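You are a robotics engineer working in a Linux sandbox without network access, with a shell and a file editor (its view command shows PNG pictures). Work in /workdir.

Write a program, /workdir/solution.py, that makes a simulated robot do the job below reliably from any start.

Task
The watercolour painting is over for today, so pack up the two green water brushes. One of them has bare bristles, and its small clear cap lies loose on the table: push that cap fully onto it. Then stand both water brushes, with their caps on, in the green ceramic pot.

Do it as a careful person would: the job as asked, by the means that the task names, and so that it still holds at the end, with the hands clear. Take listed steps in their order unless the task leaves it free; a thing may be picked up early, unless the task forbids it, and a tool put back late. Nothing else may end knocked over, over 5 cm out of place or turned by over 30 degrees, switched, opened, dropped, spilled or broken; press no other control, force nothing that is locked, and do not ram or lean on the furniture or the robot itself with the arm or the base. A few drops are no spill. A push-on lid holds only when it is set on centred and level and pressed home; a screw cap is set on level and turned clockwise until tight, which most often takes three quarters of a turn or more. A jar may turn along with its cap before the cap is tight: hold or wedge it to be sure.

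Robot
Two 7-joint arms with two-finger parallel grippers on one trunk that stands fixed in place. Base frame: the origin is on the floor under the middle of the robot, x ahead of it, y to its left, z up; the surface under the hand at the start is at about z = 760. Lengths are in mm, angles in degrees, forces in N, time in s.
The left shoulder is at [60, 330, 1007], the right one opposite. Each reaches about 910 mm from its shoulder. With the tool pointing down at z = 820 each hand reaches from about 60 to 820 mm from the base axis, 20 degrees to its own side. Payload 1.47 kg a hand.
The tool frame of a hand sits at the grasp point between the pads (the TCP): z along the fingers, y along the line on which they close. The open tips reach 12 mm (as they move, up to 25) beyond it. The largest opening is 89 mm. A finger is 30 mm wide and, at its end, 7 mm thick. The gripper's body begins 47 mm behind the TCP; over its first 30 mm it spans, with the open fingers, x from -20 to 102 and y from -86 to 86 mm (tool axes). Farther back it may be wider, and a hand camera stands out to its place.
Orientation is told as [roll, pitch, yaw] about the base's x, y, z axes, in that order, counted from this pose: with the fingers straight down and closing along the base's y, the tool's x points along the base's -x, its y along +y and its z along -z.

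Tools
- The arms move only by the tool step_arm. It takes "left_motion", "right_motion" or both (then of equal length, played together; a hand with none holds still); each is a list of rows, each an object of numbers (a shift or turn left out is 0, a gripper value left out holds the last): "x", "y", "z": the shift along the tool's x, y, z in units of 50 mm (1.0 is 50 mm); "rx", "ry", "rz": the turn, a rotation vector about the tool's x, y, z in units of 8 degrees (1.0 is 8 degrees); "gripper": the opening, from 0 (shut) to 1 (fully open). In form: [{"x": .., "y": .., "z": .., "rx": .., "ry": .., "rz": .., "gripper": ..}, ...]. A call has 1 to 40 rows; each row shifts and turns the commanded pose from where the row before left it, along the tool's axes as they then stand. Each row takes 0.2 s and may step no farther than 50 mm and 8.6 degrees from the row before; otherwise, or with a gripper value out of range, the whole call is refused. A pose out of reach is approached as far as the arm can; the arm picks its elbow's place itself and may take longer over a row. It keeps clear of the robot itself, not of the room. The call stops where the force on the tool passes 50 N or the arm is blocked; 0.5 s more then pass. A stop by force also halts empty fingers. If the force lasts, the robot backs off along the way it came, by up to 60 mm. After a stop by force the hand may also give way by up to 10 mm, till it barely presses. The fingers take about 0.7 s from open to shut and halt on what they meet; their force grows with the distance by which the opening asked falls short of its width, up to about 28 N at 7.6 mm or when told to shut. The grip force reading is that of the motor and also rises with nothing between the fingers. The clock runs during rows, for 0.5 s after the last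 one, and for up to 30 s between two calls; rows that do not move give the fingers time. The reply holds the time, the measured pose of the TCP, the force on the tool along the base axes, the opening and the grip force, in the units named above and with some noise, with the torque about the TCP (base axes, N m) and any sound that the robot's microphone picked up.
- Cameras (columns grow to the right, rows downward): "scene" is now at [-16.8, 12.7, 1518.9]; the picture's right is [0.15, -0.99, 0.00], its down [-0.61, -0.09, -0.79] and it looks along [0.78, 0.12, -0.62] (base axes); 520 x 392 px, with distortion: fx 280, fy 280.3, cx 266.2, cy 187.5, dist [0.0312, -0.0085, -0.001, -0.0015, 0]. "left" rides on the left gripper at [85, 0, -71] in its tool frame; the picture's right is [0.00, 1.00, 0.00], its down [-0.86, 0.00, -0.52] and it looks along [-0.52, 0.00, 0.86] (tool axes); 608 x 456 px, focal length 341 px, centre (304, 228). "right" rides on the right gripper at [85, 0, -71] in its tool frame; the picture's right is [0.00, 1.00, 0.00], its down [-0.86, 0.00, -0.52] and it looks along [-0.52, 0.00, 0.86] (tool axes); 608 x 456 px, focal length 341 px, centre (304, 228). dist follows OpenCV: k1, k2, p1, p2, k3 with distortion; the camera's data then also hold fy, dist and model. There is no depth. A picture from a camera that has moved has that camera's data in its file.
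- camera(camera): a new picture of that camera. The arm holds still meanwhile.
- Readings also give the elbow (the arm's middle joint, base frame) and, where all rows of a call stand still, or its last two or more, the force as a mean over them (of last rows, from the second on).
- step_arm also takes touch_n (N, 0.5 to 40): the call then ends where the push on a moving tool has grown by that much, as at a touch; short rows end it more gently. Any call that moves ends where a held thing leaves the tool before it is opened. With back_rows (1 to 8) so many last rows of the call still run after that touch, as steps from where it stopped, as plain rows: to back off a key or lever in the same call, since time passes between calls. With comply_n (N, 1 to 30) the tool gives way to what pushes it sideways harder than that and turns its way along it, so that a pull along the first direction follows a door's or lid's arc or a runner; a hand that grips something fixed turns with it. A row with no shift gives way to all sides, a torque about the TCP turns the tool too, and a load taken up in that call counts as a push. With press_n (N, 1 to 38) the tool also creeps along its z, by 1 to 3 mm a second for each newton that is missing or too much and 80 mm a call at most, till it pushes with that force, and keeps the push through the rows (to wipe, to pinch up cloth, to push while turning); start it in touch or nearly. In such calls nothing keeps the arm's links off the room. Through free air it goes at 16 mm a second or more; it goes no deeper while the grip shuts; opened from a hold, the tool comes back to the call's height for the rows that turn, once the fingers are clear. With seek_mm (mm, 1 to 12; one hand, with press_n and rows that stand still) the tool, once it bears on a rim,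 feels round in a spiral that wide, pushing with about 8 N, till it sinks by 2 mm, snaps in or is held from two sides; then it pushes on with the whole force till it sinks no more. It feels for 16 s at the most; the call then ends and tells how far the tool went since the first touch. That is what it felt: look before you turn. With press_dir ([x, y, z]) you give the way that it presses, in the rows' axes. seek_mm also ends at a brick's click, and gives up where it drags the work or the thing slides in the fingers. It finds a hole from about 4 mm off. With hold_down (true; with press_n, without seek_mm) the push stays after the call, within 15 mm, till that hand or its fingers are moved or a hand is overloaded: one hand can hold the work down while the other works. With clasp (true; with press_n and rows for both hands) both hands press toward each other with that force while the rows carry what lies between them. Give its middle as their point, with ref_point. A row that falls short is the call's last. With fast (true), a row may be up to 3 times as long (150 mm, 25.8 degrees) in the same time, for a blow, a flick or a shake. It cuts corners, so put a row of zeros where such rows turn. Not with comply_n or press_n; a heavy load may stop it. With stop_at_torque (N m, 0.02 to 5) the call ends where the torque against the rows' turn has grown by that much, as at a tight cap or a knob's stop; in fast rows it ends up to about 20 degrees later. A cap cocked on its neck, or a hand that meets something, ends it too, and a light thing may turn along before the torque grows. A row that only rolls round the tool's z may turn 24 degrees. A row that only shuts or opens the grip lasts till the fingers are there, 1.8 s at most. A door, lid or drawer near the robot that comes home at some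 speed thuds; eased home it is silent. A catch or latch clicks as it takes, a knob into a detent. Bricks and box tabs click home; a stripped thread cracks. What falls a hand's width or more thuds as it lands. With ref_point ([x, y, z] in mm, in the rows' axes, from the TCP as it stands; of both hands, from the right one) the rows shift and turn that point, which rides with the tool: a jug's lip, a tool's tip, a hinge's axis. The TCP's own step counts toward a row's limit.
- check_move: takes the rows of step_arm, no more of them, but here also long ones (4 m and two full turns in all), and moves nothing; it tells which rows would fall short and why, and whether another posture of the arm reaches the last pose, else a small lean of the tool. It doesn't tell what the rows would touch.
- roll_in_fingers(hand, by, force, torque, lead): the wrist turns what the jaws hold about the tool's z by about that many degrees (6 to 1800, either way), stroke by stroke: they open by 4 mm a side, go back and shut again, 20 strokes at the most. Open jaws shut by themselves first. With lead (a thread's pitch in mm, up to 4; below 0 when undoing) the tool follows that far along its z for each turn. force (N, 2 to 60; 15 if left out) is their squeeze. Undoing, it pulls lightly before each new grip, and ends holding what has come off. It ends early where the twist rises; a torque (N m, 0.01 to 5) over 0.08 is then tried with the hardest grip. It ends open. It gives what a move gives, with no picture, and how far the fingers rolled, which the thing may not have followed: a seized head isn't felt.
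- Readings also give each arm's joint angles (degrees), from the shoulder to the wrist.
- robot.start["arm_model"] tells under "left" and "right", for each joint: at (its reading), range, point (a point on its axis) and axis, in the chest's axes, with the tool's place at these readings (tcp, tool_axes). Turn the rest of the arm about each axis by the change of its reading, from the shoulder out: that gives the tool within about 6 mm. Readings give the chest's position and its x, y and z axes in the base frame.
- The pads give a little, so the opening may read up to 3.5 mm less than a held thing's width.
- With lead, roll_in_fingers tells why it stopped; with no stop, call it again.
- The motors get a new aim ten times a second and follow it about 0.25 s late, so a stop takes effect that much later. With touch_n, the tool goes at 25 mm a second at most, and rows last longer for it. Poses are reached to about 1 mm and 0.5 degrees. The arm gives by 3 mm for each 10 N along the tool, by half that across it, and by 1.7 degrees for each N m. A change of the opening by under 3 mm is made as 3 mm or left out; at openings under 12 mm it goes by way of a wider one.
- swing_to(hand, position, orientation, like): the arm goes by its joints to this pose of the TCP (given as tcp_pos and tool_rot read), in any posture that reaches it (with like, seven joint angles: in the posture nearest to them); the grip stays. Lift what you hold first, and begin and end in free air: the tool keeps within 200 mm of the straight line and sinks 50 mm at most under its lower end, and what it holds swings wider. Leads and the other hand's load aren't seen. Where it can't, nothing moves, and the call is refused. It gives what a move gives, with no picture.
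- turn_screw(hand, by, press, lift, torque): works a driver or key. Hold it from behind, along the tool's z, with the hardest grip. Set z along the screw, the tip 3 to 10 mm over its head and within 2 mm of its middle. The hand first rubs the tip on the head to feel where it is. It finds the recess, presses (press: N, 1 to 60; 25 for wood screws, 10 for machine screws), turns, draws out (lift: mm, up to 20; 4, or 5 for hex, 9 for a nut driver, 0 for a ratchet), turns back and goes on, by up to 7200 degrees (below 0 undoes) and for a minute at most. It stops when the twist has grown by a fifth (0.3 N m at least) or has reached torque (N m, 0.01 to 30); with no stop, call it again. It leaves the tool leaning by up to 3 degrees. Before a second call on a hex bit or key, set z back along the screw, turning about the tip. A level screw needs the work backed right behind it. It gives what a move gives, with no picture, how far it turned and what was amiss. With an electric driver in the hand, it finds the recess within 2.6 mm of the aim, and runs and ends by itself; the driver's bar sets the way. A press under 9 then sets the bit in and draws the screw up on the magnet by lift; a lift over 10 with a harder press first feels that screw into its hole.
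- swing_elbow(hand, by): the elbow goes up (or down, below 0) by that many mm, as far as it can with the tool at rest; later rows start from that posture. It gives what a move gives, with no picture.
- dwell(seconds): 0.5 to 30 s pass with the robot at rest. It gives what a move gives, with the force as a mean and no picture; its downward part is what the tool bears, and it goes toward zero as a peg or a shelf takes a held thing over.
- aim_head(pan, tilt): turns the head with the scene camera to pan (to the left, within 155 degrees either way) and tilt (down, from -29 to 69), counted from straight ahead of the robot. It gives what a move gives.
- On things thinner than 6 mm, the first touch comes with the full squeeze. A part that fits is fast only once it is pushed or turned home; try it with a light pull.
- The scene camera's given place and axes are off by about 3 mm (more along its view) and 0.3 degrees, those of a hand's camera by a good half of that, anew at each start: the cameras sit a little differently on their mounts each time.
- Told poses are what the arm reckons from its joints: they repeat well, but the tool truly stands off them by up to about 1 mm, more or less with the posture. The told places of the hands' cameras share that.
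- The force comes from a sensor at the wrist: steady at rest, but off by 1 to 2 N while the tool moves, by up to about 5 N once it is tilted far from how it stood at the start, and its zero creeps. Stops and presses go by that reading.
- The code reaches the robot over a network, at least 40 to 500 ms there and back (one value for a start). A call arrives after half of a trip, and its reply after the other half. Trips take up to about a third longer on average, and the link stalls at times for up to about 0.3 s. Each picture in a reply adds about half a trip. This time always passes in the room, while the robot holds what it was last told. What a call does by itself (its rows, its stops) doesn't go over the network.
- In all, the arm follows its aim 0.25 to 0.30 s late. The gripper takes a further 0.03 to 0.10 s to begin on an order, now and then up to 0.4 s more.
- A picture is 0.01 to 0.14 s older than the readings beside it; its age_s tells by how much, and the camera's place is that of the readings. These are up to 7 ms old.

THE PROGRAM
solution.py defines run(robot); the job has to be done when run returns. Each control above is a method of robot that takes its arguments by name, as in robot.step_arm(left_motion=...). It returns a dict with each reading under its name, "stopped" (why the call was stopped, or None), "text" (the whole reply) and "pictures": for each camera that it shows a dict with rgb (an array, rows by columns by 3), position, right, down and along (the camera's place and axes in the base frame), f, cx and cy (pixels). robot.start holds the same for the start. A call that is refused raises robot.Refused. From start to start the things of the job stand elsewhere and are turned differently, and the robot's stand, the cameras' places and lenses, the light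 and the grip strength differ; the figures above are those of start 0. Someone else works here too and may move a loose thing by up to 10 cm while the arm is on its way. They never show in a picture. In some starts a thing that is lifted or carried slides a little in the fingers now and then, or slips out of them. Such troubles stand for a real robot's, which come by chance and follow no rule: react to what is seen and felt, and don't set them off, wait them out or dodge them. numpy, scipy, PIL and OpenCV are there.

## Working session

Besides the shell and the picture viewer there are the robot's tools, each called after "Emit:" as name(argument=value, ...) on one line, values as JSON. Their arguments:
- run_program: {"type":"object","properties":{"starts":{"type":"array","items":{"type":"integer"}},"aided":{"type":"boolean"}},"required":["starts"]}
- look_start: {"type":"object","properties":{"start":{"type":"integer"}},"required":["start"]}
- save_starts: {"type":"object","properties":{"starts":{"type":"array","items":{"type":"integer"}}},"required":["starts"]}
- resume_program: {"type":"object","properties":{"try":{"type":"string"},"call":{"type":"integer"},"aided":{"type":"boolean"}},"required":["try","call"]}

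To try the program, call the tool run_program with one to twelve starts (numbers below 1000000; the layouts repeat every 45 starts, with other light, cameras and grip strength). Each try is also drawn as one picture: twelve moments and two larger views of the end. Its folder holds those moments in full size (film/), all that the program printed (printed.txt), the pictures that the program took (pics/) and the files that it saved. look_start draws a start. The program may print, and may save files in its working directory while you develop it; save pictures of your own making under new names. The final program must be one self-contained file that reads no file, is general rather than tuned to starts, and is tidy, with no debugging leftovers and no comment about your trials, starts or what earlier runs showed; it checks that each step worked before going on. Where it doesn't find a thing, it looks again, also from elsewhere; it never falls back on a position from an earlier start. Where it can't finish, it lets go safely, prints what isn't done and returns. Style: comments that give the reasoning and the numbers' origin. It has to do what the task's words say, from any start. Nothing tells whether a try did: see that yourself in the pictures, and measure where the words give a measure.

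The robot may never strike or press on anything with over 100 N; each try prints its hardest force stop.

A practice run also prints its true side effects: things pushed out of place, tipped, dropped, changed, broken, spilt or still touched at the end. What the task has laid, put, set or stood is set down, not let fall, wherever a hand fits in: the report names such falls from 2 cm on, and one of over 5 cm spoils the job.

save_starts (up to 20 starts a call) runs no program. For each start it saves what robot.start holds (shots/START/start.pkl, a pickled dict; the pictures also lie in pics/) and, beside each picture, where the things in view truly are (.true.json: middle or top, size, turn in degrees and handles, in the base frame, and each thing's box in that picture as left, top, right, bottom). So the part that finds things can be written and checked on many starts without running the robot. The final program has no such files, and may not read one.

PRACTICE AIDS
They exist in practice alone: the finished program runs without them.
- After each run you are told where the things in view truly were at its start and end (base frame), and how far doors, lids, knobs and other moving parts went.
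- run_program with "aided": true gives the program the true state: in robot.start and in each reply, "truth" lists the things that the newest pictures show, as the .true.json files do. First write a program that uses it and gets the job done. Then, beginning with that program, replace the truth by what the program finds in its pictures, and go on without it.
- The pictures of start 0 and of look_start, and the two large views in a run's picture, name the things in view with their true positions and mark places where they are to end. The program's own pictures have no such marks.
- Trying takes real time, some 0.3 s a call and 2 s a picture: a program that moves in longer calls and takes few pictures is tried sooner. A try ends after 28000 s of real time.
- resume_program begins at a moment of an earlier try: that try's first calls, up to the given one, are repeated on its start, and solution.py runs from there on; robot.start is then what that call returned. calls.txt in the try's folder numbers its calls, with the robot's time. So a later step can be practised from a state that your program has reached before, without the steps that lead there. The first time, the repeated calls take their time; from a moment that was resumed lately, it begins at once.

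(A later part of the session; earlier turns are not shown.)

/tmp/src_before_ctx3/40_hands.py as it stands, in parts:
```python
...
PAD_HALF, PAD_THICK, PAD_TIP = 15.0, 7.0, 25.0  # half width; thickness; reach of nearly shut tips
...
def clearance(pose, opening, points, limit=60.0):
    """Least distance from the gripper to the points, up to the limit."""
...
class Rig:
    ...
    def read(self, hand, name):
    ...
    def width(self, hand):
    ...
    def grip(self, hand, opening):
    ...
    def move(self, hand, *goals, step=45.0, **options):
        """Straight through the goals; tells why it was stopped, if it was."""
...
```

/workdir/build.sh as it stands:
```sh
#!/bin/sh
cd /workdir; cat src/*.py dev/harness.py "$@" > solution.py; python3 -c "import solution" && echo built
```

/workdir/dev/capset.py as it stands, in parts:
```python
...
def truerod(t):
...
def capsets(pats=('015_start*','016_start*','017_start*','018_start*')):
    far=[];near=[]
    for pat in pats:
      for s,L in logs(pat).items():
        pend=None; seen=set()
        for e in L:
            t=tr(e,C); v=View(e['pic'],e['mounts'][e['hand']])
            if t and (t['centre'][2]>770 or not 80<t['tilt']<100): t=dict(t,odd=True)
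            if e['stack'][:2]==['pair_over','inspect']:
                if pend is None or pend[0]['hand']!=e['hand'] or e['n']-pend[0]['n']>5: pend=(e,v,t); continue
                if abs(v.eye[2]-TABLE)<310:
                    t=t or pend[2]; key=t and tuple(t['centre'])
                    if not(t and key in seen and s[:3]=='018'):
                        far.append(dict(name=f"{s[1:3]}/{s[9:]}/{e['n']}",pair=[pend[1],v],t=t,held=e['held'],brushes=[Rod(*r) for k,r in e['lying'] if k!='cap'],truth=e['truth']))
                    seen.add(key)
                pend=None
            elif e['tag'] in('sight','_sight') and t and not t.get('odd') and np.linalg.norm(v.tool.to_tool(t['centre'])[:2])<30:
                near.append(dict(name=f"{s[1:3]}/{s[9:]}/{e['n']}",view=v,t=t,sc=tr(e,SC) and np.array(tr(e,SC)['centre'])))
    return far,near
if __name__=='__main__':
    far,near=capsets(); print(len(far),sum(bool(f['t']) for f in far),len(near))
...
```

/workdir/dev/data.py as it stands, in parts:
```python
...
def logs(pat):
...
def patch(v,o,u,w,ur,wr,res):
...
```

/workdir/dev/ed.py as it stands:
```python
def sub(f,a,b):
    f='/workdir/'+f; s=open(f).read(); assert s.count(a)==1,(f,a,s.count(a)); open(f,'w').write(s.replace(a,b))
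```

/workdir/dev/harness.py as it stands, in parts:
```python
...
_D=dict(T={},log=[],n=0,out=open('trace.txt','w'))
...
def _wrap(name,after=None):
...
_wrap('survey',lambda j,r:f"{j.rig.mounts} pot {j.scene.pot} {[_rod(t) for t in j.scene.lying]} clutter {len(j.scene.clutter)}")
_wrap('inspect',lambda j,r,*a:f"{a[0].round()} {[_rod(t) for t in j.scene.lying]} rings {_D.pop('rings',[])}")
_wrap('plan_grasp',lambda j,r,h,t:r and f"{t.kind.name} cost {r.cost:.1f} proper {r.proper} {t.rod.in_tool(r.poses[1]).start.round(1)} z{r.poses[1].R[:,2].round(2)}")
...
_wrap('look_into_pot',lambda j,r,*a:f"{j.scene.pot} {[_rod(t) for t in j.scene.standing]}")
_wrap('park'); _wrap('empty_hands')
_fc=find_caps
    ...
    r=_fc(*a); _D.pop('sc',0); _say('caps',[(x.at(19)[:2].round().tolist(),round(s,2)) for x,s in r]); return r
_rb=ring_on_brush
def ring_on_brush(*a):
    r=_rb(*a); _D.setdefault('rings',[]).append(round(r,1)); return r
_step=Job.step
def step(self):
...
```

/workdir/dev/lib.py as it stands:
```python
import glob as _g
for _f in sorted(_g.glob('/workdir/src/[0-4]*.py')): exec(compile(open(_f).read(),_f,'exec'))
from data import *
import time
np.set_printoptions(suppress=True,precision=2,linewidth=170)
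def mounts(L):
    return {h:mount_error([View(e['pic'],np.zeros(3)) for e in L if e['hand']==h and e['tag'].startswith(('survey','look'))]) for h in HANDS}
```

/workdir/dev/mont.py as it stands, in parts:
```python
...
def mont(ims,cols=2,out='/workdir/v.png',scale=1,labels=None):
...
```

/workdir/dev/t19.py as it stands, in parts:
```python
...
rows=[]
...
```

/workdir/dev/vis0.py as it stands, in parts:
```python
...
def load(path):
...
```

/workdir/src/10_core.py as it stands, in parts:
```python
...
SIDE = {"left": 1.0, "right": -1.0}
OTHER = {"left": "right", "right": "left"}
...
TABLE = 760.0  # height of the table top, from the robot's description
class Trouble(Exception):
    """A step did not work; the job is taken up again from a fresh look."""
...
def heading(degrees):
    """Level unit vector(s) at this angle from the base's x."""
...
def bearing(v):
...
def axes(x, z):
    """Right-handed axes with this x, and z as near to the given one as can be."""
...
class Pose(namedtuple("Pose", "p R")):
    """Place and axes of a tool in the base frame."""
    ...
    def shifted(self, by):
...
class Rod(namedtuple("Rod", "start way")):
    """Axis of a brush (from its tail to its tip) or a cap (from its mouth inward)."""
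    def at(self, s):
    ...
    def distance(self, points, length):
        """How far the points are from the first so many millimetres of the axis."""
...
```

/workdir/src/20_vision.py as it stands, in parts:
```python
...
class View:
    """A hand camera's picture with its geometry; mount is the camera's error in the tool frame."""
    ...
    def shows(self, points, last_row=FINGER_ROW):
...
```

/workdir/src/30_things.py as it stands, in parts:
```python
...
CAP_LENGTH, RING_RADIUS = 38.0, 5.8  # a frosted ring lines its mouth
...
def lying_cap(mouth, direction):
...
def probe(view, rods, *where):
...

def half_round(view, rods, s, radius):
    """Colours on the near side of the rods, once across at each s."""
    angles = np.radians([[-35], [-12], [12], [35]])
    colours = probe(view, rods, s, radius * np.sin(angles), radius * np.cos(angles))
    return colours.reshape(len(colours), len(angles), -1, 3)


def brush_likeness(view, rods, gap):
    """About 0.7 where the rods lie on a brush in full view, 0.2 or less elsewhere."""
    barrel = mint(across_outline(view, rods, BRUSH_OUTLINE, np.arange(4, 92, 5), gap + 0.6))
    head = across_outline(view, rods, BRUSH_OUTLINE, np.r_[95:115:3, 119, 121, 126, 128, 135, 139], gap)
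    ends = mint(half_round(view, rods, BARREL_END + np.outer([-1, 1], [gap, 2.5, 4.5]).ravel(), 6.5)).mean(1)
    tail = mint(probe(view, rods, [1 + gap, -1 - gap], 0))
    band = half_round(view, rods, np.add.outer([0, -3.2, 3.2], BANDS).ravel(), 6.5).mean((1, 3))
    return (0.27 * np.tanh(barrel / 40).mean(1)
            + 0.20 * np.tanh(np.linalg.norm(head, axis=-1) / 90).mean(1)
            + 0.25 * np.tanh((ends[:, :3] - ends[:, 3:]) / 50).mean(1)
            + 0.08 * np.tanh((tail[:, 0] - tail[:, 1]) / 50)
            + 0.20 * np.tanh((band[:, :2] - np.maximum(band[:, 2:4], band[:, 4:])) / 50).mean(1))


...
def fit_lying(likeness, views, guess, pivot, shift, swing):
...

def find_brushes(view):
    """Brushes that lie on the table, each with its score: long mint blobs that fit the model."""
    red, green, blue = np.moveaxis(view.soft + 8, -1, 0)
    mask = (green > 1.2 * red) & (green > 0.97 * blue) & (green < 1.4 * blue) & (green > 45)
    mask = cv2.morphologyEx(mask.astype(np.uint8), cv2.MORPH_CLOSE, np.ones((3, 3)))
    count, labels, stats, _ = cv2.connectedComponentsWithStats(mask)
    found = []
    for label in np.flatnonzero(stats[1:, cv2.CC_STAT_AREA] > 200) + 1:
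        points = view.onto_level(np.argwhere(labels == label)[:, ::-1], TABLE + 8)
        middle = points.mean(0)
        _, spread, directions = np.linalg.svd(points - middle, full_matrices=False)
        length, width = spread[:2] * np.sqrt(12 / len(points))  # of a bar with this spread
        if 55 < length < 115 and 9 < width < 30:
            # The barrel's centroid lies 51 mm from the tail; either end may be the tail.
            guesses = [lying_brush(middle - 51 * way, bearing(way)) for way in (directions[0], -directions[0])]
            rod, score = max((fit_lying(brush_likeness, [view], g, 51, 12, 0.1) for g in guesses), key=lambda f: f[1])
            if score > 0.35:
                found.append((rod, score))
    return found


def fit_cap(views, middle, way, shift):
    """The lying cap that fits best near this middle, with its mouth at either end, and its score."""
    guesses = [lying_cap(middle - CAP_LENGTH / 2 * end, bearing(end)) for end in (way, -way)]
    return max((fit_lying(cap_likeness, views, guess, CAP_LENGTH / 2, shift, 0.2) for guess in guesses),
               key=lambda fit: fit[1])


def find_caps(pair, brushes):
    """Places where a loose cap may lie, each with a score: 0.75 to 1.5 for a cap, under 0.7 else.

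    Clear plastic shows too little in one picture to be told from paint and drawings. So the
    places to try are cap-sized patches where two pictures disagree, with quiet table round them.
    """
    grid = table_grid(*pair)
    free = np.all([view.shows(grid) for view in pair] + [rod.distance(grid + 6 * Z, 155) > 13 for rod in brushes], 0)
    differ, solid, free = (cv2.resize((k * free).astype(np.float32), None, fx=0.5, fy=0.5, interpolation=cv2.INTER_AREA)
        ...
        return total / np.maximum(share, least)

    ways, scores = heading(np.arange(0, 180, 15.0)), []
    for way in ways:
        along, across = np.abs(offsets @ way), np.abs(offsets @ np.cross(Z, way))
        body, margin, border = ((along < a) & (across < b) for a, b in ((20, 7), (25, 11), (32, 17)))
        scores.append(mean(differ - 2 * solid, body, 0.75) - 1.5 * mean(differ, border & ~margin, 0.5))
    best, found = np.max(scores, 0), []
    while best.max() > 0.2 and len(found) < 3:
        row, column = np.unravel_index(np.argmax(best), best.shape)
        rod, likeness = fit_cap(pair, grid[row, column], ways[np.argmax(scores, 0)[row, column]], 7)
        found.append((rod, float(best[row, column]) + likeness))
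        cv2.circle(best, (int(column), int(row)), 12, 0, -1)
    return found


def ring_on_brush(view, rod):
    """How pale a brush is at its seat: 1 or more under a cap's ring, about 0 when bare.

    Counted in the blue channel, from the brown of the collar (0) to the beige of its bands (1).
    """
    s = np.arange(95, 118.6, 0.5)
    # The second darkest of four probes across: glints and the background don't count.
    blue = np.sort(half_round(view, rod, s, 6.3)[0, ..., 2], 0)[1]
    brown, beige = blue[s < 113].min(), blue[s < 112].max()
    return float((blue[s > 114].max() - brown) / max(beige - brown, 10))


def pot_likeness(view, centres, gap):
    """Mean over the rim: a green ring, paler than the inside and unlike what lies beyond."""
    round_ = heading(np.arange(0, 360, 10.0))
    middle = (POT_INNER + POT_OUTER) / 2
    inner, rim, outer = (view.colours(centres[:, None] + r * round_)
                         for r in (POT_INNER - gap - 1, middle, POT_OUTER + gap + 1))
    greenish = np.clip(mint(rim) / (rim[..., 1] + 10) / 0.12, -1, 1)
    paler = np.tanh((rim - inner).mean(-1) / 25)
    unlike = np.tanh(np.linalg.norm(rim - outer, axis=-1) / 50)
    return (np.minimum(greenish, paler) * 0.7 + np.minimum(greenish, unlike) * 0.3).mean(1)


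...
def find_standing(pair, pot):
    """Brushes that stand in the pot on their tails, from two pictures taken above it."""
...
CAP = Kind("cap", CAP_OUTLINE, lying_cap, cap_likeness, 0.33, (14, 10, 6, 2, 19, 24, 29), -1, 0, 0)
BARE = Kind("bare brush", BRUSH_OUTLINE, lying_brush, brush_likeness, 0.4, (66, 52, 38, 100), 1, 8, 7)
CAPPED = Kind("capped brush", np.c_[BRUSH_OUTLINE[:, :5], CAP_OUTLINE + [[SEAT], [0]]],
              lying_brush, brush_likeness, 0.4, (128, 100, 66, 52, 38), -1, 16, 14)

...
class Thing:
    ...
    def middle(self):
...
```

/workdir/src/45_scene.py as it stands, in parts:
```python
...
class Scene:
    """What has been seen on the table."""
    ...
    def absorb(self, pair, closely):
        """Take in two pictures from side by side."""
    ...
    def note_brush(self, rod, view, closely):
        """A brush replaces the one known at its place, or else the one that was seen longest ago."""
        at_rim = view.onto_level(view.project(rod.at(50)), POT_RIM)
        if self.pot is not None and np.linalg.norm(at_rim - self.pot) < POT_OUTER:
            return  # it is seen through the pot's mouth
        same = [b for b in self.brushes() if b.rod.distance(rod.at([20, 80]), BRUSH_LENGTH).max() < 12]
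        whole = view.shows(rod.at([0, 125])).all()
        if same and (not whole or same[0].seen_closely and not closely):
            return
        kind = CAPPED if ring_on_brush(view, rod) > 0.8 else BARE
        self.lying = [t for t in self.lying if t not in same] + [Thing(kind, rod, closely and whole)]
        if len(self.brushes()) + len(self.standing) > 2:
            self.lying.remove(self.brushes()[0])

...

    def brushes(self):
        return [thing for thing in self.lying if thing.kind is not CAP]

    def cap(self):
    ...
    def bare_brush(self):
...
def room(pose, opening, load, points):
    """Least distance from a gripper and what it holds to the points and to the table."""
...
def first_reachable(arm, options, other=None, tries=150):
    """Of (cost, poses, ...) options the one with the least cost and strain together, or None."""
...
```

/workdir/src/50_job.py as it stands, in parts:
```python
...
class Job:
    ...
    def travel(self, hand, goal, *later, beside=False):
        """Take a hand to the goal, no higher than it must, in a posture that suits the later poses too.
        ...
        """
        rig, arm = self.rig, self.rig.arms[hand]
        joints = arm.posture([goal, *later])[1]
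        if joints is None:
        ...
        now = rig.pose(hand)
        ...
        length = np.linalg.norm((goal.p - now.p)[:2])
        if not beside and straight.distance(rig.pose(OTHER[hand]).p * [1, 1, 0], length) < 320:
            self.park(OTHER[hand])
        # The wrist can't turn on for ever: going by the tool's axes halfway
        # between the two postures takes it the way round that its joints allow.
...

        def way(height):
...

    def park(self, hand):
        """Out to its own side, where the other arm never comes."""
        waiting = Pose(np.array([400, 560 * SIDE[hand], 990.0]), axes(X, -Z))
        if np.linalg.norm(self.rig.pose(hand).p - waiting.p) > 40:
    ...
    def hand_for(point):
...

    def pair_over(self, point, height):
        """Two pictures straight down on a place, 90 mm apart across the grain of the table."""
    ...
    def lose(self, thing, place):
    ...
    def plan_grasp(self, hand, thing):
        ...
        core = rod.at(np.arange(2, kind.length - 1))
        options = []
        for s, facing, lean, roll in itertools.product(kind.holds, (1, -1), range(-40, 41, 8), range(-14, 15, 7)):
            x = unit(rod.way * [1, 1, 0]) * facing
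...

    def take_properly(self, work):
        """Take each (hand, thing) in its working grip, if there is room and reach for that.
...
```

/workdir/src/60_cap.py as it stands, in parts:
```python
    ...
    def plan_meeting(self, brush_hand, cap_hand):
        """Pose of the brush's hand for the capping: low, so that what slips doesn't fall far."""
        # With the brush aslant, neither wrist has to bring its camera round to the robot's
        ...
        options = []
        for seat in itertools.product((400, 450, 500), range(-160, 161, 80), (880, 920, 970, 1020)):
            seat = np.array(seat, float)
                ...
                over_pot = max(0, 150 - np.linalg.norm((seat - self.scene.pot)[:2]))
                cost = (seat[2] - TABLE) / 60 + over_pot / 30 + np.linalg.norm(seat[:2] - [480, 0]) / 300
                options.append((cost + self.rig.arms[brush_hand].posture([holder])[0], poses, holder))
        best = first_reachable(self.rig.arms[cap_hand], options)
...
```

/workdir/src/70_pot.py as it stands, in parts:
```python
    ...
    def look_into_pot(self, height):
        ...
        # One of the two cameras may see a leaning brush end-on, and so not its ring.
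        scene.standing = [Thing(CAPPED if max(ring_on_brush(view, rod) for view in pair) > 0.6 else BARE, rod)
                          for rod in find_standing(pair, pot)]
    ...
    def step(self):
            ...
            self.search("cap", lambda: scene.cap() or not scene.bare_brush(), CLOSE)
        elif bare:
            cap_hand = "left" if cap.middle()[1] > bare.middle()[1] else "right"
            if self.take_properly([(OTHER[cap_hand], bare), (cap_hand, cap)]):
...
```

View /workdir/runs/019_start200/film.png

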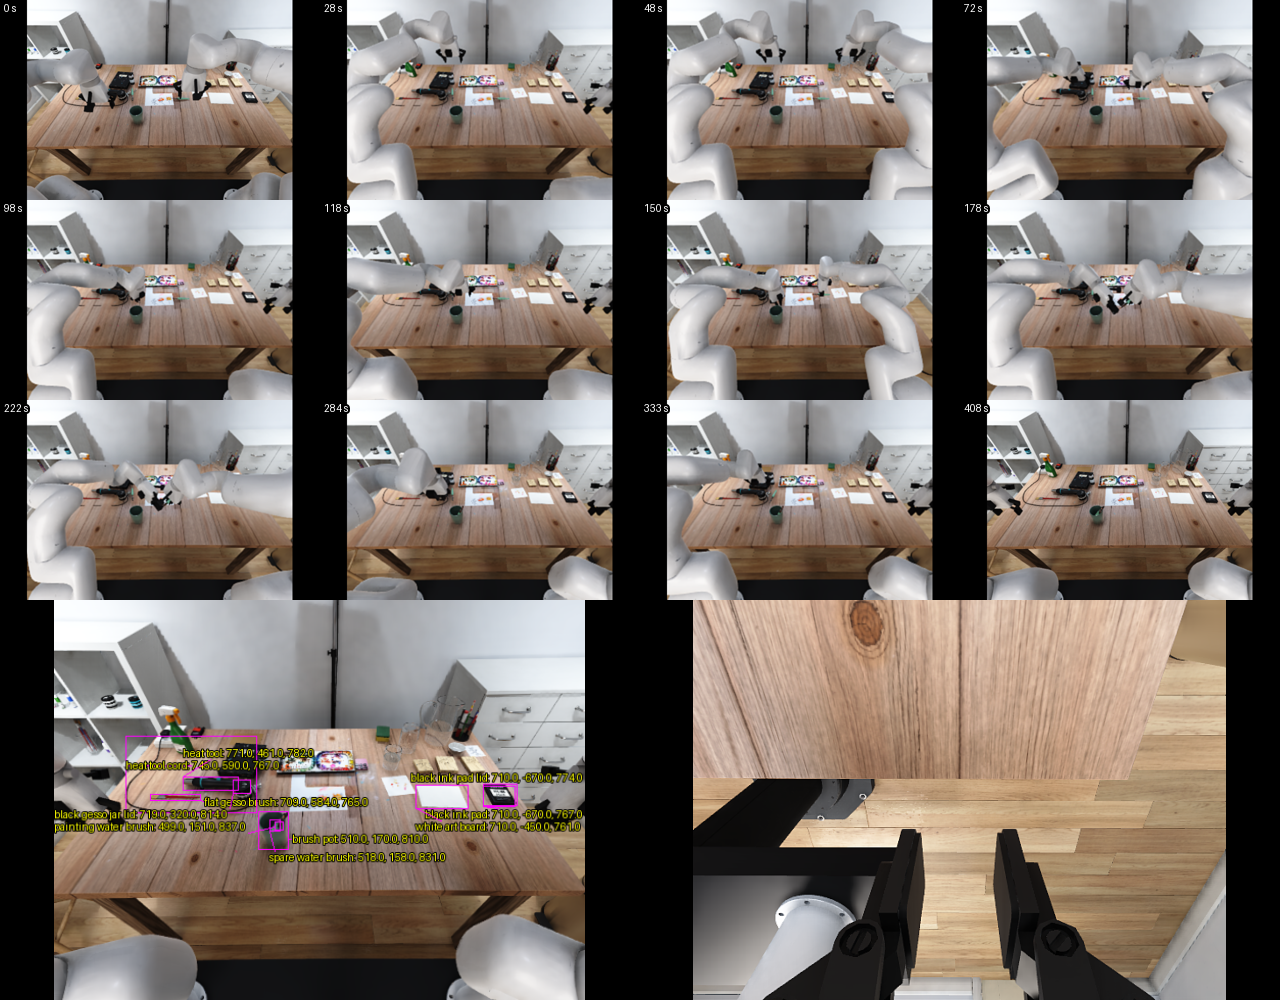

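```bash
cd /workdir; cat > dev/sum.py <<'EOF'
import sys,glob,re
for pat in sys.argv[1:]:
  for d in sorted(glob.glob('/workdir/runs/'+pat)):
    try: L=open(d+'/trace.txt').read().splitlines()
    except FileNotFoundError: continue
    o=[]
    for l in L:
        n=l.split()[0][1:]; w=l.split('] ',1)[1]; k=w.split()[0]; last=re.findall(r'\[([^\[\]]*)\]',w)
        if k in('TROUBLE','CHECK'): o.append(f'\n   {n}:{w[:130]}\n  ')
        elif k=='STOP' and 'left the tool' not in w: o.append(f'{n}:{w[:90]}')
        elif k=='STOP': o.append('LEFT')
        elif k=='HEARD': o.append(w[6:].upper())
        elif k=='caps': o.append('caps('+','.join(re.findall(r'\], ([\d.-]+)\)',w))+')')
        elif k=='sight': o.append('s'+w.split()[2][:4]+last[-1].split(',')[-1].strip()[1:])
        elif k=='check_hold': o.append('h'+re.sub(r'cpu.*','',last[-1]).split(',')[0][1:])
        elif k=='gap': o.append('gap'+w.split()[3])
        elif k=='press' and w.split()[1] in('44','-3.6'): o.append('P'+w.split()[2])
        elif k=='feel_down': o.append('e'+w.split()[3])
        elif k=='lay_down': o.append('LAY')
        elif k=='plan_grasp': o.append('g'+(w.split('cost ')[1].split()[0]+('' if 'True' in w else '!') if 'cost' in w else 'NONE'))
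        elif k=='look_into_pot': o.append('POT'+str(w.count('capped'))+'b'*w.count('bare'))
        elif k=='plan_meeting': o.append('meet'+w.split('[')[1].split(']')[0].split()[-1])
    print(d.split('/')[-1],' '.join(o))
EOF
python3 dev/sum.py '019*'; grep -A8 -B3 TROUBLE runs/019_start202/trace.txt | cut -c1-220; cat > dev/show.py <<'EOF'
from lib import *
run=sys.argv[1]; L=logs(run); L=list(L.values())[0]; ns=[int(x) for x in sys.argv[3:]]
E=[e for e in L if e['n'] in ns]
mont([e['pic']['rgb'][...,::-1].copy() for e in E],min(3,len(E)),scale=float(sys.argv[2]),labels=[f"{e['n']} {e['tag']} {e['hand']}" for e in E])
EOF
cd dev; python3 show.py 019_start200 0.8 73 75 81
```

```text
019_start200 caps(1.23) caps(0.45,0.41) g0.0 g5.8! scap.68 scap.65 e0.2 h.91 e3.8 LAY caps(1.08,0.71,0.5) g0.0 g0.0 sbare.84 sbare.8 e0.1 h.89 scap.43 scap.43 e0.2 h.82 meet987. h.0 h.85 gap2.4 h.74 SNAP P20.3 h.87 P-3.5 h.79 h.59 e1.8 POT1 g1.4 scapp.66 scapp.66 e-0.4 LEFT 
   167:TROUBLE the left arm was stopped: stopped in row 2 (left hand): the held thing left the tool; the commanded pose is now the measur
   POT1 g3.9 scapp.66 scapp.68 e-0.7 h.75 h.6 e0.7 POT2
019_start201 caps(1.23,0.34) caps() g0.0 g5.7! scap.76 scap.7 e0.3 h.74 e4.2 LAY caps(1.39,0.42,0.76) g0.0 g0.0 sbare.84 sbare.78 e0.2 h.87 scap.83 scap.83 e0.5 h.98 meet897. h.77 h.84 gap3.9 h.7 SNAP P18.0 h.87 P-3.4 h.8 h.56 e1.8 POT1 g1.7 scapp.61 scapp.63 e-0.1 h.72 h.61 e0.2 POT2
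019_start202 caps(0.86) caps() caps(1.18) g0.0 g4.9! scap.75 scap.69 e-0.9 h.48 e4.2 LAY caps(1.14,0.35,0.48) g0.0 g0.0 sbare.82 sbare.82 e0.0 h.88 scap.69 scap.71 e-0.4 h.74 meet897. LEFT THUD 
   90:TROUBLE the left arm was stopped: stopped in row 8 (left hand): the held thing left the tool; the commanded pose is now the measur
   e3.7 LAY caps(0.46) caps(1.3,0.36,0.35) g0.0 g3.5! scap.77 scap.74 e-0.4 h.59 e3.1 LAY caps(1.05) g0.0 g0.0 sbare.83 sbare.82 e-0.1 h.9 scap.59 scap.49 e-0.2 h.83 meet897. h.97 h.82 gap0.9 h.71 SNAP P12.4 h.85 P-3.5 h.83 h.5 e2.2 POT1 g1.2 scapp.63 scapp.62 e-1.1 h.69 h.47 e1.8 POT2
[88 152] park left 
[90 158] STOP stopped in row 8 (left hand): the held thing left the tool; the commanded pose is now the measured one
[90 158] HEARD thud
[90 158] TROUBLE the left arm was stopped: stopped in row 8 (left hand): the held thing left the tool; the commanded pose is now the measured one
[95 166] feel_down right early 3.7
[97 169] lay_down right right bare brush [490.  -96.  764.4] [0.   1.   0.05]
[97 169] empty_hands 
[103 178] caps [([422.0, -215.0], 0.46)]
[103 178] inspect [490. -22. 768.] ['capped brush [778.  260.2 764.4] [-0.98 -0.18  0.05]', 'bare brush [489.5 -93.4 764.4] [0.   1.   0.05]'] rings [0.8, 0.7]
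[109 189] caps [([384.0, 442.0], 1.3), ([537.0, 284.0], 0.36), ([542.0, 492.0], 0.35)]
[109 189] inspect 270 False [439. 404. 928.] ['capped brush [778.  260.2 764.4] [-0.98 -0.18  0.05]', 'bare brush [489.5 -93.4 764.4] [0.   1.   0.05]', 'cap [365.3 438.5 766.5] [ 0.98  0.17 -0.05]'] rings []
[109 189] plan_grasp right bare brush cost 0.0 proper True [-65.9  -0.   20.6] z[ 0.  0. -1.]
```

View /workdir/v.png

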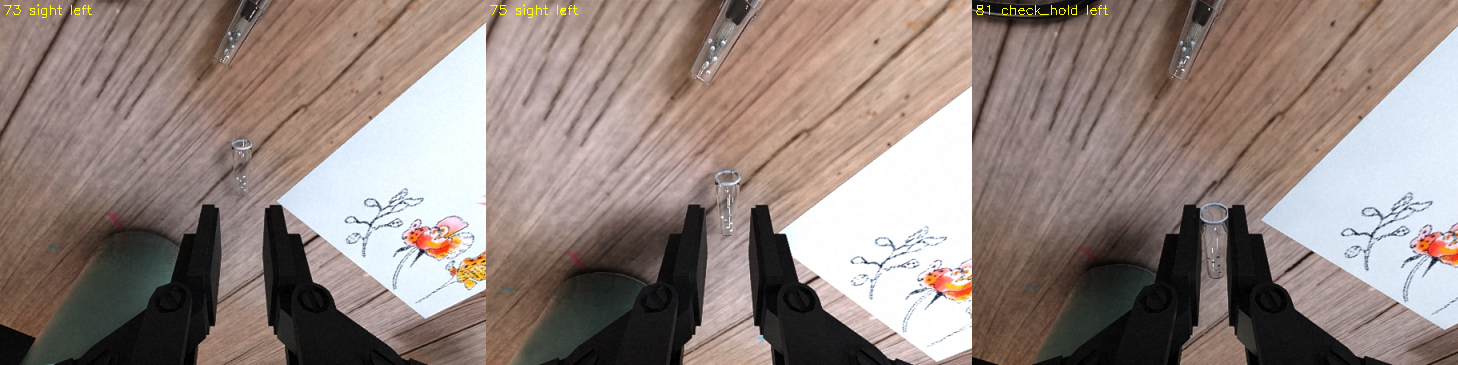

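```bash
cd /workdir/dev; cat > ringset.py <<'EOF'
from lib import *
import os
def ringset(pats=('015*','016*','017*','018*','019*')):
    out=[]
    for pat in pats:
      f=f'/tmp/ring_{pat[:3]}.pkl'
      if not os.path.exists(f):
        R=[]
        for s,L in logs(pat).items():
          seen=set()
          for e in L:
            if e['stack'][:2]!=['pair_over','inspect'] : continue
            v=View(e['pic'],e['mounts'][e['hand']])
            if v.eye[2]-TABLE>330: continue
            for rod,sc in find_brushes(v):
                if not v.shows(rod.at([0,125])).all(): continue
                k=[k for k,r in e['lying'] if k!='cap' and Rod(*r).distance(rod.at([20,80]),148).max()<12]
                key=(tuple((v.eye/60).round()),tuple((rod.start/20).round()))
                if k and key not in seen: R.append((s,e['n'],k[0],e['pic'],e['mounts'][e['hand']],tuple(rod),sc)); seen.add(key)
        pickle.dump(R,open(f,'wb'))
      out+=pickle.load(open(f,'rb'))
    return out
if __name__=='__main__':
    R=ringset(); rows=[]
    for s,n,k,pic,m,rod,sc in R:
        v=View(pic,m); rod=Rod(*rod); rows.append((k[:4],ring_on_brush(v,rod),f'{s[1:3]}/{s[9:]}/{n}',patch(v,rod.start,rod.way,np.cross(rod.way,Z),(85,165),(-12,12),0.27)[...,::-1].copy()))
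    b=sorted([r for r in rows if r[0]=='bare'],key=lambda r:-r[1]); c=sorted([r for r in rows if r[0]=='capp'],key=lambda r:r[1])
    print(len(b),np.round([r[1] for r in b[:12]],2),len(c),np.round([r[1] for r in c[:12]],2))
    sel=b[:8]+c[:8]; mont([r[3] for r in sel],4,labels=[f'{r[2]} {r[1]:.2f}' for r in sel])
EOF
python3 ringset.py; cat > t25.py <<'EOF'
from lib import *
for s,L in list(logs('019*').items())+list(logs('017*').items()):
    sc=Scene(); E=[e for e in L if e['stack'][0]=='pair_over'][:12]
    for a,b in zip(E[::2],E[1::2]): sc.absorb([View(e['pic'],L[-1]['mounts'][e['hand']]) for e in (a,b)],False)
    x=sc.wood[:,0]; print(s,'dx',round(sc.bare_brush().rod.start[0]-652),[(int(k),int((x==k).sum())) for k in np.arange(160,380,10) if (x==k).any()])
EOF
python3 t25.py
```

```text
43 [1.58 1.58 0.8  0.75 0.46 0.46 0.46 0.45 0.44 0.44 0.44 0.43] 42 [0.97 1.2  1.35 1.39 1.39 1.4  1.4  1.41 1.42 1.42 1.43 1.44]
019_start200 dx 50 [(220, 2), (300, 1), (310, 4), (330, 88), (340, 87), (350, 79), (360, 80), (370, 79)]
019_start201 dx 51 [(270, 5), (280, 6), (300, 4), (320, 2), (330, 109), (340, 109), (350, 109), (360, 108), (370, 108)]
019_start202 dx 192 [(260, 4), (270, 1), (280, 95), (290, 80), (300, 77), (310, 75), (320, 77), (330, 76), (340, 74), (350, 76), (360, 79), (370, 86)]
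017_start10 dx -49 [(210, 1), (220, 6), (230, 99), (240, 99), (250, 97), (260, 97), (270, 99), (280, 98), (290, 95), (300, 96), (310, 96), (320, 99), (330, 96), (340, 96), (350, 98), (360, 96), (370, 95)]
017_start16 dx 50 [(210, 1), (220, 4), (240, 1), (250, 1), (270, 1), (280, 5), (290, 2), (300, 3), (310, 6), (320, 8), (330, 106), (340, 106), (350, 106), (360, 106), (370, 106)]
017_start28 dx 51 [(220, 2), (320, 7), (330, 95), (340, 92), (350, 90), (360, 89), (370, 88)]
017_start6 dx 2 [(210, 1), (220, 1), (250, 1), (260, 4), (270, 2), (280, 104), (290, 107), (300, 100), (310, 99), (320, 95), (330, 98), (340, 98), (350, 96), (360, 95), (370, 93)]
```

View /workdir/v.png

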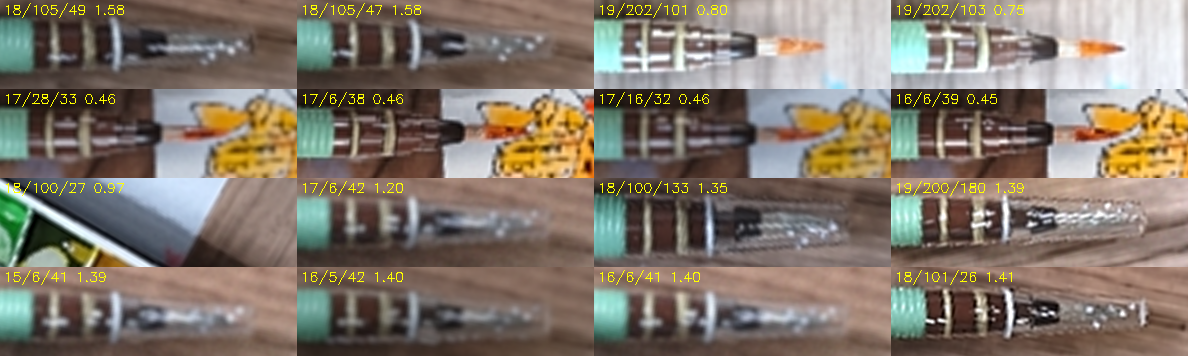

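```bash
cd /workdir; cat > /tmp/e5.py <<'EOF'
import sys,re; sys.path.insert(0,'/workdir/dev')
from ed import sub
def between(f,a,b,new):
    f='/workdir/'+f; s=open(f).read(); i=s.index(a); j=s.index(b,i) if b else len(s); open(f,'w').write(s[:i]+new+s[j:])
between('src/30_things.py','def ring_on_brush(','def pot_likeness(','''def ring_on_brush(view, rod):
    """How plain a pale line round a brush's seat is: about 1 under a cap's ring, about 0 when bare.

    The beige bands on the collar, which are as plain as the ring in any light, give the scale.
    """
    s = np.arange(93, 123, 0.5)
    # The second darkest of four probes across: glints and the background don't count.
    blue = np.sort(half_round(view, rod, s, 6.3)[0, ..., 2], 0)[1]
    peaks, s = blue[7:-7] - np.maximum(blue[:-14], blue[14:]), s[7:-7]  # over what is 3.5 mm to either side
    return float(peaks[s > 114].max() / max(peaks[s < 112].max(), 10))


''')
EOF
python3 /tmp/e5.py; cd dev; python3 ringset.py; python3 t24.py '015*' '016*' '017*' '019*'; cat > t26.py <<'EOF'
from lib import *
src=open('/workdir/src/30_things.py').read(); i=src.index('def find_brushes'); j=src.index('def fit_cap')
exec(src[i:j].replace('score > 0.35','score > 0.1'))
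rows=[]
for pat in sys.argv[1:]:
  for s,L in logs(pat).items():
    for e in [e for e in L if e['stack'][0]=='pair_over'][:40]:
        v=View(e['pic'],L[-1]['mounts'][e['hand']])
        for rod,sc in find_brushes(v):
            rows.append((sc,f"{s[1:3]}/{s[9:]}/{e['n']}",bool(v.shows(rod.at([0,125])).all()),patch(v,rod.start,rod.way,np.cross(rod.way,Z),(-10,165),(-18,18),0.6)[...,::-1].copy()))
rows.sort(key=lambda r:r[0]); print(len(rows),np.round([r[0] for r in rows[::4]],2))
sel=[r for r in rows if r[0]>0.22][:40]
mont([r[3] for r in sel],5,labels=[f'{r[1]} {r[0]:.2f} {"W"*r[2]}' for r in sel],out='/workdir/v2.png')
EOF
python3 t26.py '018*' '019*'
```

```text
43 [1.53 1.4  0.55 0.55 0.27 0.25 0.24 0.23 0.2  0.19 0.17 0.15] 42 [-0.74  0.59  0.85  0.9   0.92  0.94  0.97  0.97  0.97  1.03  1.05  1.05]
015_start6 152 1 [0.63, 0.12] [(2.7, [0.6, 0.4])]
015_start6 178 2 [0.55, 0.37] [(2.2, [1.5, 0.9]), (0.7, [1.8, 1.3])]
016_start5 193 1 [0.63, 0.1] [(1.5, [1.0, 0.4])]
016_start5 221 2 [0.54, 0.41] [(0.6, [1.5, 1.6]), (1.2, [2.0, 2.1])]
017_start10 169 1 [0.48, 0.12] [(1.8, [1.4, -0.0])]
017_start10 195 2 [0.39, 0.46] [(5.5, [0.7, -1.2]), (1.4, [1.7, 1.7])]
017_start28 156 1 [0.53, 0.08] [(0.8, [1.3, -0.4])]
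017_start28 211 2 [0.54, 0.5] [(1.3, [1.0, 1.9]), (1.0, [1.1, 0.6])]
019_start200 157 0 [0.59, 0.13] [(None, [0.8, 0.0])]
019_start200 174 0 [0.61, 0.1] [(None, [0.9, 0.7])]
019_start200 209 0 [0.66, 0.6] [(None, [0.5, 1.5]), (None, [0.8, -0.4])]
019_start201 166 0 [0.58, 0.12] [(None, [1.0, -0.8])]
019_start201 195 0 [0.67, 0.49] [(None, [1.1, 1.2]), (None, [1.4, 1.6])]
019_start202 233 0 [0.54, 0.12] [(None, [1.8, 0.1])]
019_start202 261 0 [0.56, 0.52] [(None, [1.4, 0.8]), (None, [1.6, 1.1])]
232 [0.1  0.13 0.16 0.19 0.21 0.23 0.28 0.3  0.35 0.37 0.39 0.4  0.42 0.44 0.61 0.63 0.65 0.66 0.67 0.69 0.7  0.7  0.71 0.71 0.72 0.72 0.73 0.73 0.74 0.74 0.74 0.75 0.75
 0.75 0.76 0.76 0.76 0.76 0.76 0.77 0.77 0.77 0.77 0.77 0.78 0.78 0.78 0.78 0.79 0.79 0.79 0.8  0.8  0.81 0.81 0.82 0.82 0.83]
```

View /workdir/v2.png

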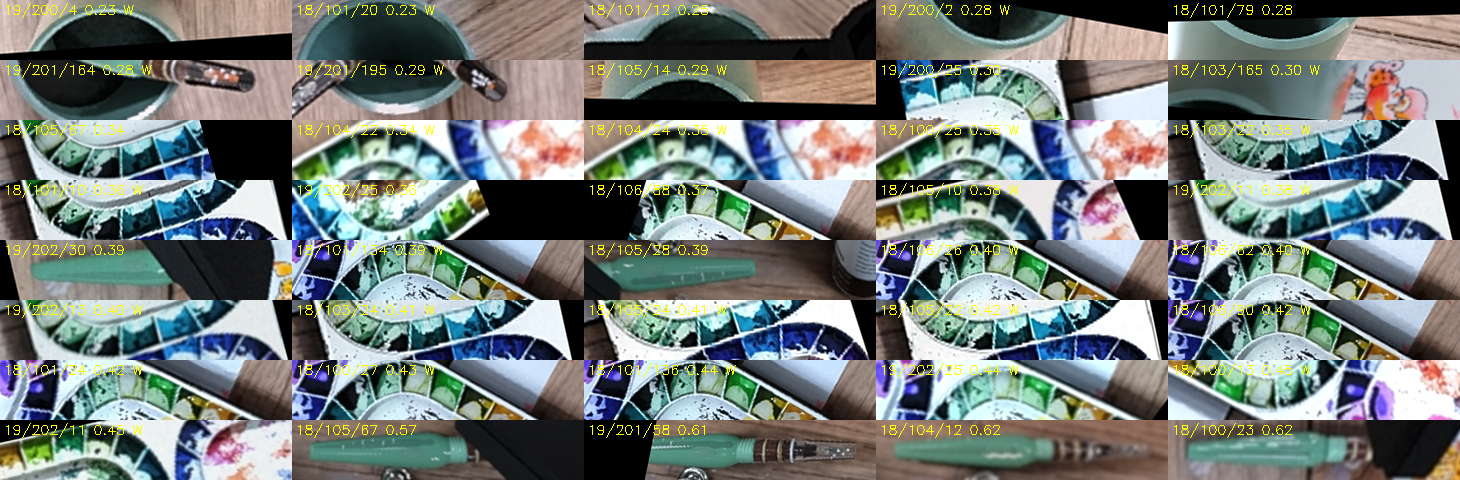

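```bash
cd /workdir/dev; cat > t27.py <<'EOF'
from ringset import *
R=[r for r in ringset() if r[6]>0.53]; D=[]
for s,n,k,pic,m,rod,sc in R:
    v=View(pic,m); rod=Rod(*rod); k='capp' if (s,n) in (('018_start105',49),('018_start105',47)) else k[:4]
    D.append((k,v,rod,f'{s[1:3]}/{s[9:]}/{n}'))
ST=[]
for pat in ('015*','016*','017*','019*'):
  for s,L in logs(pat).items():
    E=[e for e in L if e['stack'][:2]==['pair_over','look_into_pot']]
    for a,b in zip(E[::2],E[1::2]):
        pair=[View(e['pic'],e['mounts'][e['hand']]) for e in (a,b)]
        ST+=[(pair,r) for r in find_standing(pair,max(map(find_pot,pair),key=lambda f:f[1])[0])]
def meas(v,rod,idx,mode,ang,ch=2):
    s=np.arange(93,123,.5); a=np.radians(np.linspace(-ang,ang,5))[:,None]
    c=probe(v,rod,s,6.3*np.sin(a),6.3*np.cos(a)).reshape(5,-1,3)[...,ch]; b=np.sort(c,0)[idx]
    if mode==0:
        br=b[(s>95)&(s<113)].min(); be=b[(s>95)&(s<112)].max(); return (b[(s>114)&(s<118.6)].max()-br)/max(be-br,10)
    if mode==1:
        p=b[7:-7]-np.maximum(b[:-14],b[14:]); s=s[7:-7]; return p[s>114].max()/max(p[s<112].max(),10)
    p=b[7:-7]-(b[:-14]+b[14:])/2; s=s[7:-7]; return p[s>114].max()/max(p[s<112].max(),10)
for idx in (0,1):
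  for mode in (0,1,2):
    for ang in (25,40):
        b=np.sort([meas(v,r,idx,mode,ang) for k,v,r,_ in D if k=='bare']); c=np.sort([meas(v,r,idx,mode,ang) for k,v,r,_ in D if k!='bare'])
        st=np.sort([max(meas(v,r,idx,mode,ang) for v in p) for p,r in ST])
        print(idx,mode,ang,b[-4:],c[:4],st[:3])
EOF
python3 t27.py
```

```text
0 0 25 [0.42 0.44 0.48 0.51] [1.21 1.27 1.3  1.3 ] [0.91 1.01 1.05]
0 0 40 [0.57 0.59 0.66 0.89] [1.21 1.43 1.43 1.44] [0.9  0.91 1.06]
0 1 25 [0.24 0.37 0.38 0.44] [1.18 1.2  1.22 1.24] [0.47 0.67 0.67]
0 1 40 [0.3  0.38 0.5  0.55] [1.05 1.07 1.1  1.23] [0.36 0.39 0.55]
0 2 25 [0.36 0.43 0.49 0.62] [1.14 1.18 1.21 1.22] [0.62 0.8  1.01]
0 2 40 [0.47 0.5  0.62 0.7 ] [1.16 1.27 1.29 1.34] [0.39 0.54 0.94]
1 0 25 [0.4  0.47 0.64 0.66] [1.2  1.23 1.27 1.28] [1.03 1.03 1.06]
1 0 40 [0.46 0.69 0.77 0.79] [1.16 1.22 1.25 1.31] [0.97 0.98 1.06]
1 1 25 [0.27 0.43 0.46 0.59] [1.01 1.15 1.15 1.16] [0.61 0.71 0.8 ]
1 1 40 [0.28 0.34 0.35 0.39] [0.7  0.82 1.01 1.1 ] [0.51 0.66 0.67]
1 2 25 [0.38 0.39 0.42 0.79] [1.   1.15 1.17 1.19] [0.73 0.84 0.95]
1 2 40 [0.34 0.39 0.42 0.86] [0.85 1.14 1.2  1.22] [0.65 0.86 0.88]
```

```bash
cd /workdir; cat > /tmp/e6.py <<'EOF'
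import sys,re; sys.path.insert(0,'/workdir/dev')
from ed import sub
def between(f,a,b,new):
    f='/workdir/'+f; s=open(f).read(); i=s.index(a); j=s.index(b,i) if b else len(s); open(f,'w').write(s[:i]+new+s[j:])
between('src/30_things.py','def ring_on_brush(','def pot_likeness(','''def wears_cap(view, rod):
    """Whether a brush is pale at its seat, where a cap's ring sits.

    Counted in the blue channel from the brown of the collar (0) to the beige
    of its bands (1), a ring gives 0.9 or more and a bare seat 0.5 or less.
    """
    s = np.arange(95, 118.6, 0.5)
    # The darkest of the probes across, so that glints and the background don't count.
    blue = half_round(view, rod, s, 6.3, (-25, -12, 0, 12, 25))[0, ..., 2].min(0)
    brown, beige = blue[s < 113].min(), blue[s < 112].max()
    return (blue[s > 114].max() - brown) / max(beige - brown, 10) > 0.8


''')
sub('src/30_things.py','''def half_round(view, rods, s, radius):''','''def half_round(view, rods, s, radius, degrees=(-35, -12, 12, 35)):''')
sub('src/30_things.py','''np.radians([[-35], [-12], [12], [35]])''','''np.radians(degrees)[:, None]''')
sub('src/30_things.py','''"""About 0.7 where the rods lie on a brush in full view, 0.2 or less elsewhere."""''','''"""0.6 to 0.9 where the rods lie on a brush in full view, up to 0.45 on green paint, 0.2 elsewhere."""''')
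sub('src/30_things.py','if score > 0.35:','if score > 0.53:')
sub('src/30_things.py','brush_likeness, 0.4, (66','brush_likeness, 0.48, (66')
sub('src/30_things.py','brush_likeness, 0.4, (128','brush_likeness, 0.48, (128')
sub('src/45_scene.py','ring_on_brush(view, rod) > 0.8','wears_cap(view, rod)')
sub('src/70_pot.py','max(ring_on_brush(view, rod) for view in pair) > 0.6','any(wears_cap(view, rod) for view in pair)')
between('src/30_things.py','def fit_cap(','def find_caps(','''def fit_cap(pair, middle, way):
    """The cap that fits best near this middle, and its score: lying either way round, or on either end."""
    lying = [fit_lying(cap_likeness, pair, lying_cap(middle - CAP_LENGTH / 2 * end, bearing(end)), CAP_LENGTH / 2, 7, 0.2)
             for end in (way, -way)]
    # On end, only its ring shows; but then all of it, and to both cameras at just that height.
    on_end = [fit_rod(ring_likeness, pair, Rod(np.r_[middle[:2], z], end), 0, (22 * X, 22 * Y), first=5000)
              for z, end in ((TABLE + 1, Z), (TABLE + CAP_LENGTH, -Z))]
    return max(lying + [fit for fit in on_end if fit[1] > 0.8], key=lambda fit: fit[1])


''')
sub('src/30_things.py','''[row, column]], 7)
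        found.append((rod, float(best[row, column]) + likeness))
''','''[row, column]])
        if all(brush.distance(rod.at(CAP_LENGTH / 2), 155) > 8 for brush in brushes):
            found.append((rod, float(best[row, column]) + likeness))
''')
sub('src/30_things.py','''    while best.max() > 0.2 and len(found) < 3:
        row, column = np.unravel_index(np.argmax(best), best.shape)
''','''    for _ in range(4):
        row, column = np.unravel_index(np.argmax(best), best.shape)
        if best[row, column] < 0.15:
            break
''')
sub('src/45_scene.py','''    def brushes(self):''','''    def near_edge(self):
        """The x at which the table begins; the few points before it are mismatches."""
        return float(np.percentile(self.wood[:, 0], 2))

    def brushes(self):''')
sub('src/50_job.py','''        if not beside and straight.distance(rig.pose(OTHER[hand]).p * [1, 1, 0], length) < 320:
            self.park(OTHER[hand])
''','''        if not beside:
            # Each gripper, with its camera and wrist, reaches about 150 mm round its grasp point.
            self.make_way(OTHER[hand], lambda pose: straight.distance(pose.p * [1, 1, 0], length) > 310)
''')
sub('src/50_job.py','''    def park(self, hand):''','''    def make_way(self, hand, clear):
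        """An empty hand parks; a laden one goes no farther than it must, and stays low and over the table."""
        now, load = self.rig.pose(hand), self.held[hand]
        if clear(now):
            return
        options = []
        if load:
            points = self.scene.points(now.p, 900)
            for ahead, aside, up in itertools.product((0, -80, -160, 80), range(40, 601, 40), (0, 50, 100)):
                pose = now.shifted([ahead, aside * SIDE[hand], up])
                if (clear(pose) and pose.p[0] > self.scene.near_edge() + 120
                        and room(pose, self.rig.width(hand), load, points) > 25):
                    options.append(((abs(ahead) + aside + 2 * up) / 100, [pose]))
        best = first_reachable(self.rig.arms[hand], options)
        if best:
            self.travel(hand, *best[1], beside=True)
        else:
            self.park(hand)

    def park(self, hand):''')
sub('src/50_job.py','np.array([400, 560 * SIDE[hand], 990.0])','np.array([450, 560 * SIDE[hand], 990.0])')
sub('src/50_job.py','''        options = []
        for x, y, swing in itertools.product(range(370, 701, 30), range(30, 421, 30), (0, 45, 90, 135)):''','''        nearest = max(370, int(self.scene.near_edge()) + 130)  # a cap that slips rolls up to 70 mm
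        options = []
        for x, y, swing in itertools.product(range(nearest, 701, 30), range(30, 421, 30), (0, 45, 90, 135)):''')
sub('src/50_job.py','''    def take_properly(self''','''    def tip_over(self, cap):
        """A cap that has landed on end is nudged over with the flat of the shut fingers, toward open table."""
        hand, foot = self.hand_for(cap.middle()), np.r_[cap.middle()[:2], TABLE]
        points = self.scene.points(foot, 250, but=cap)
        options = []
        for way, facing in itertools.product(heading(np.arange(0, 360, 30.0)), (1, -1)):
            # The tips meet it 24 mm up, well above its middle.
            poses = [Pose(foot + ahead * way + (PAD_TIP + up) * Z, axes(facing * np.cross(Z, way), -Z))
                     for ahead, up in ((-32, 70), (-32, 24), (6, 24))]
            gap = min(Rod(foot, way).distance(points, 70).min(initial=40), *(clearance(p, 0, points) for p in poses))
            options.append(((40 - gap) / 8 + 1 - way[0], poses))
        best = first_reachable(self.rig.arms[hand], options)
        self.lose(cap, foot)
        if best is None:
            raise Trouble("the cap stands on end and out of reach")
        self.travel(hand, *best[1])
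        self.rig.grip(hand, 0)
        self.rig.move(hand, *best[1][1:], step=8, touch_n=5)
        self.rig.move(hand, self.rig.pose(hand).shifted(60 * Z))

    def take_properly(self''')
sub('src/70_pot.py','''        elif bare:
''','''        elif bare and abs(cap.rod.way[2]) > 0.5:
            self.tip_over(cap)
        elif bare:
''')
sub('src/60_cap.py','''itertools.product((400, 450, 500), range''','''itertools.product((400, 450, 500, 550), range''')
sub('src/60_cap.py','''                cost = (seat[2] - TABLE) / 60 + over_pot / 30 + np.linalg.norm(seat[:2] - [480, 0]) / 300
''','''                over_edge = max(0, self.scene.near_edge() + 200 - seat[0])
                cost = (seat[2] - TABLE) / 60 + (over_pot + over_edge) / 30 + np.linalg.norm(seat[:2] - [520, 0]) / 300
''')
sub('src/60_cap.py','''for the capping: low, so that what slips doesn't fall far."""''','''for the capping: where what slips falls only a little, and onto the table."""''')
between('dev/harness.py','_rb=ring_on_brush','_step=Job.step','''_wrap('tip_over')
''')
sub('dev/harness.py',''' rings {_D.pop('rings',[])}''','')
sub('dev/harness.py',"_wrap('park');","_wrap('park',lambda j,r,h:'LADEN' if j.held[h] else '');")
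EOF
python3 /tmp/e6.py && ./build.sh; cd dev; cat > t17.py <<'EOF'
from capset import *
far,near=capsets(); old=pickle.load(open('/tmp/spots.pkl','rb'))
pos=[];neg=[];up=[]
_fr=fit_rod
def fit_rod(l,*a,**k):
    r=_fr(l,*a,**k)
    if l is ring_likeness: up.append((round(r[1],2),name,r[0].start.round().tolist()))
    return r
fit_cap.__globals__['fit_rod']=fit_rod
for k,f in enumerate(far):
    name=f['name']; br=[Rod(*r) for r in old[k]['brushes']]
    t0=time.process_time(); c=find_caps(f['pair'],br); dt=time.process_time()-t0
    t=f['t']; vis=t and not t.get('odd') and all(v.shows(truerod(t).at([0,38])).all() for v in f['pair']) and old[k]['vis']
    got=0
    for r,s in c:
        if t and np.linalg.norm((r.at(19)-t['centre'])[:2])<20: got=max(got,s)
        else: neg.append((round(s,2),name,r.at(19).round().tolist()))
    if vis: pos.append((round(got,2),name))
print(dt,sorted(pos)[:6]); print(sorted(neg)[-8:]); print(sorted(up)[-8:])
EOF
python3 t17.py; head -3 ../runs/018_start105/calls.txt; grep -n -B1 -A3 'DROP' ../runs/018_start105/trace.txt | cut -c1-150
```

```text
built
0.1949262149999953 [(0.74, '18/101/54'), (0.82, '18/104/196'), (0.84, '18/102/186'), (0.87, '18/106/29'), (1.0, '18/100/154'), (1.01, '18/100/29')]
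[(0.68, '18/100/53', [527.0, -15.0, 766.0]), (0.68, '18/104/196', [513.0, -16.0, 766.0]), (0.98, '18/101/29', [627.0, -22.0, 780.0]), (1.19, '18/105/162', [719.0, 147.0, 779.0]), (1.26, '18/105/86', [719.0, 146.0, 779.0]), (1.36, '18/105/49', [719.0, 146.0, 779.0]), (1.46, '18/105/124', [719.0, 147.0, 779.0]), (1.56, '18/105/143', [719.0, 147.0, 779.0])]
[(0.64, '17/10/30', [778.0, 104.0, 798.0]), (0.65, '18/104/100', [613.0, -168.0, 761.0]), (0.82, '18/101/29', [627.0, -22.0, 761.0]), (0.96, '18/105/124', [719.0, 147.0, 798.0]), (0.98, '18/105/49', [719.0, 146.0, 798.0]), (0.99, '18/105/143', [719.0, 147.0, 798.0]), (0.99, '18/105/162', [719.0, 147.0, 798.0]), (0.99, '18/105/86', [719.0, 146.0, 798.0])]
1 0.2 s check_move
2 6.4 s step_arm
3 6.6 s camera
```

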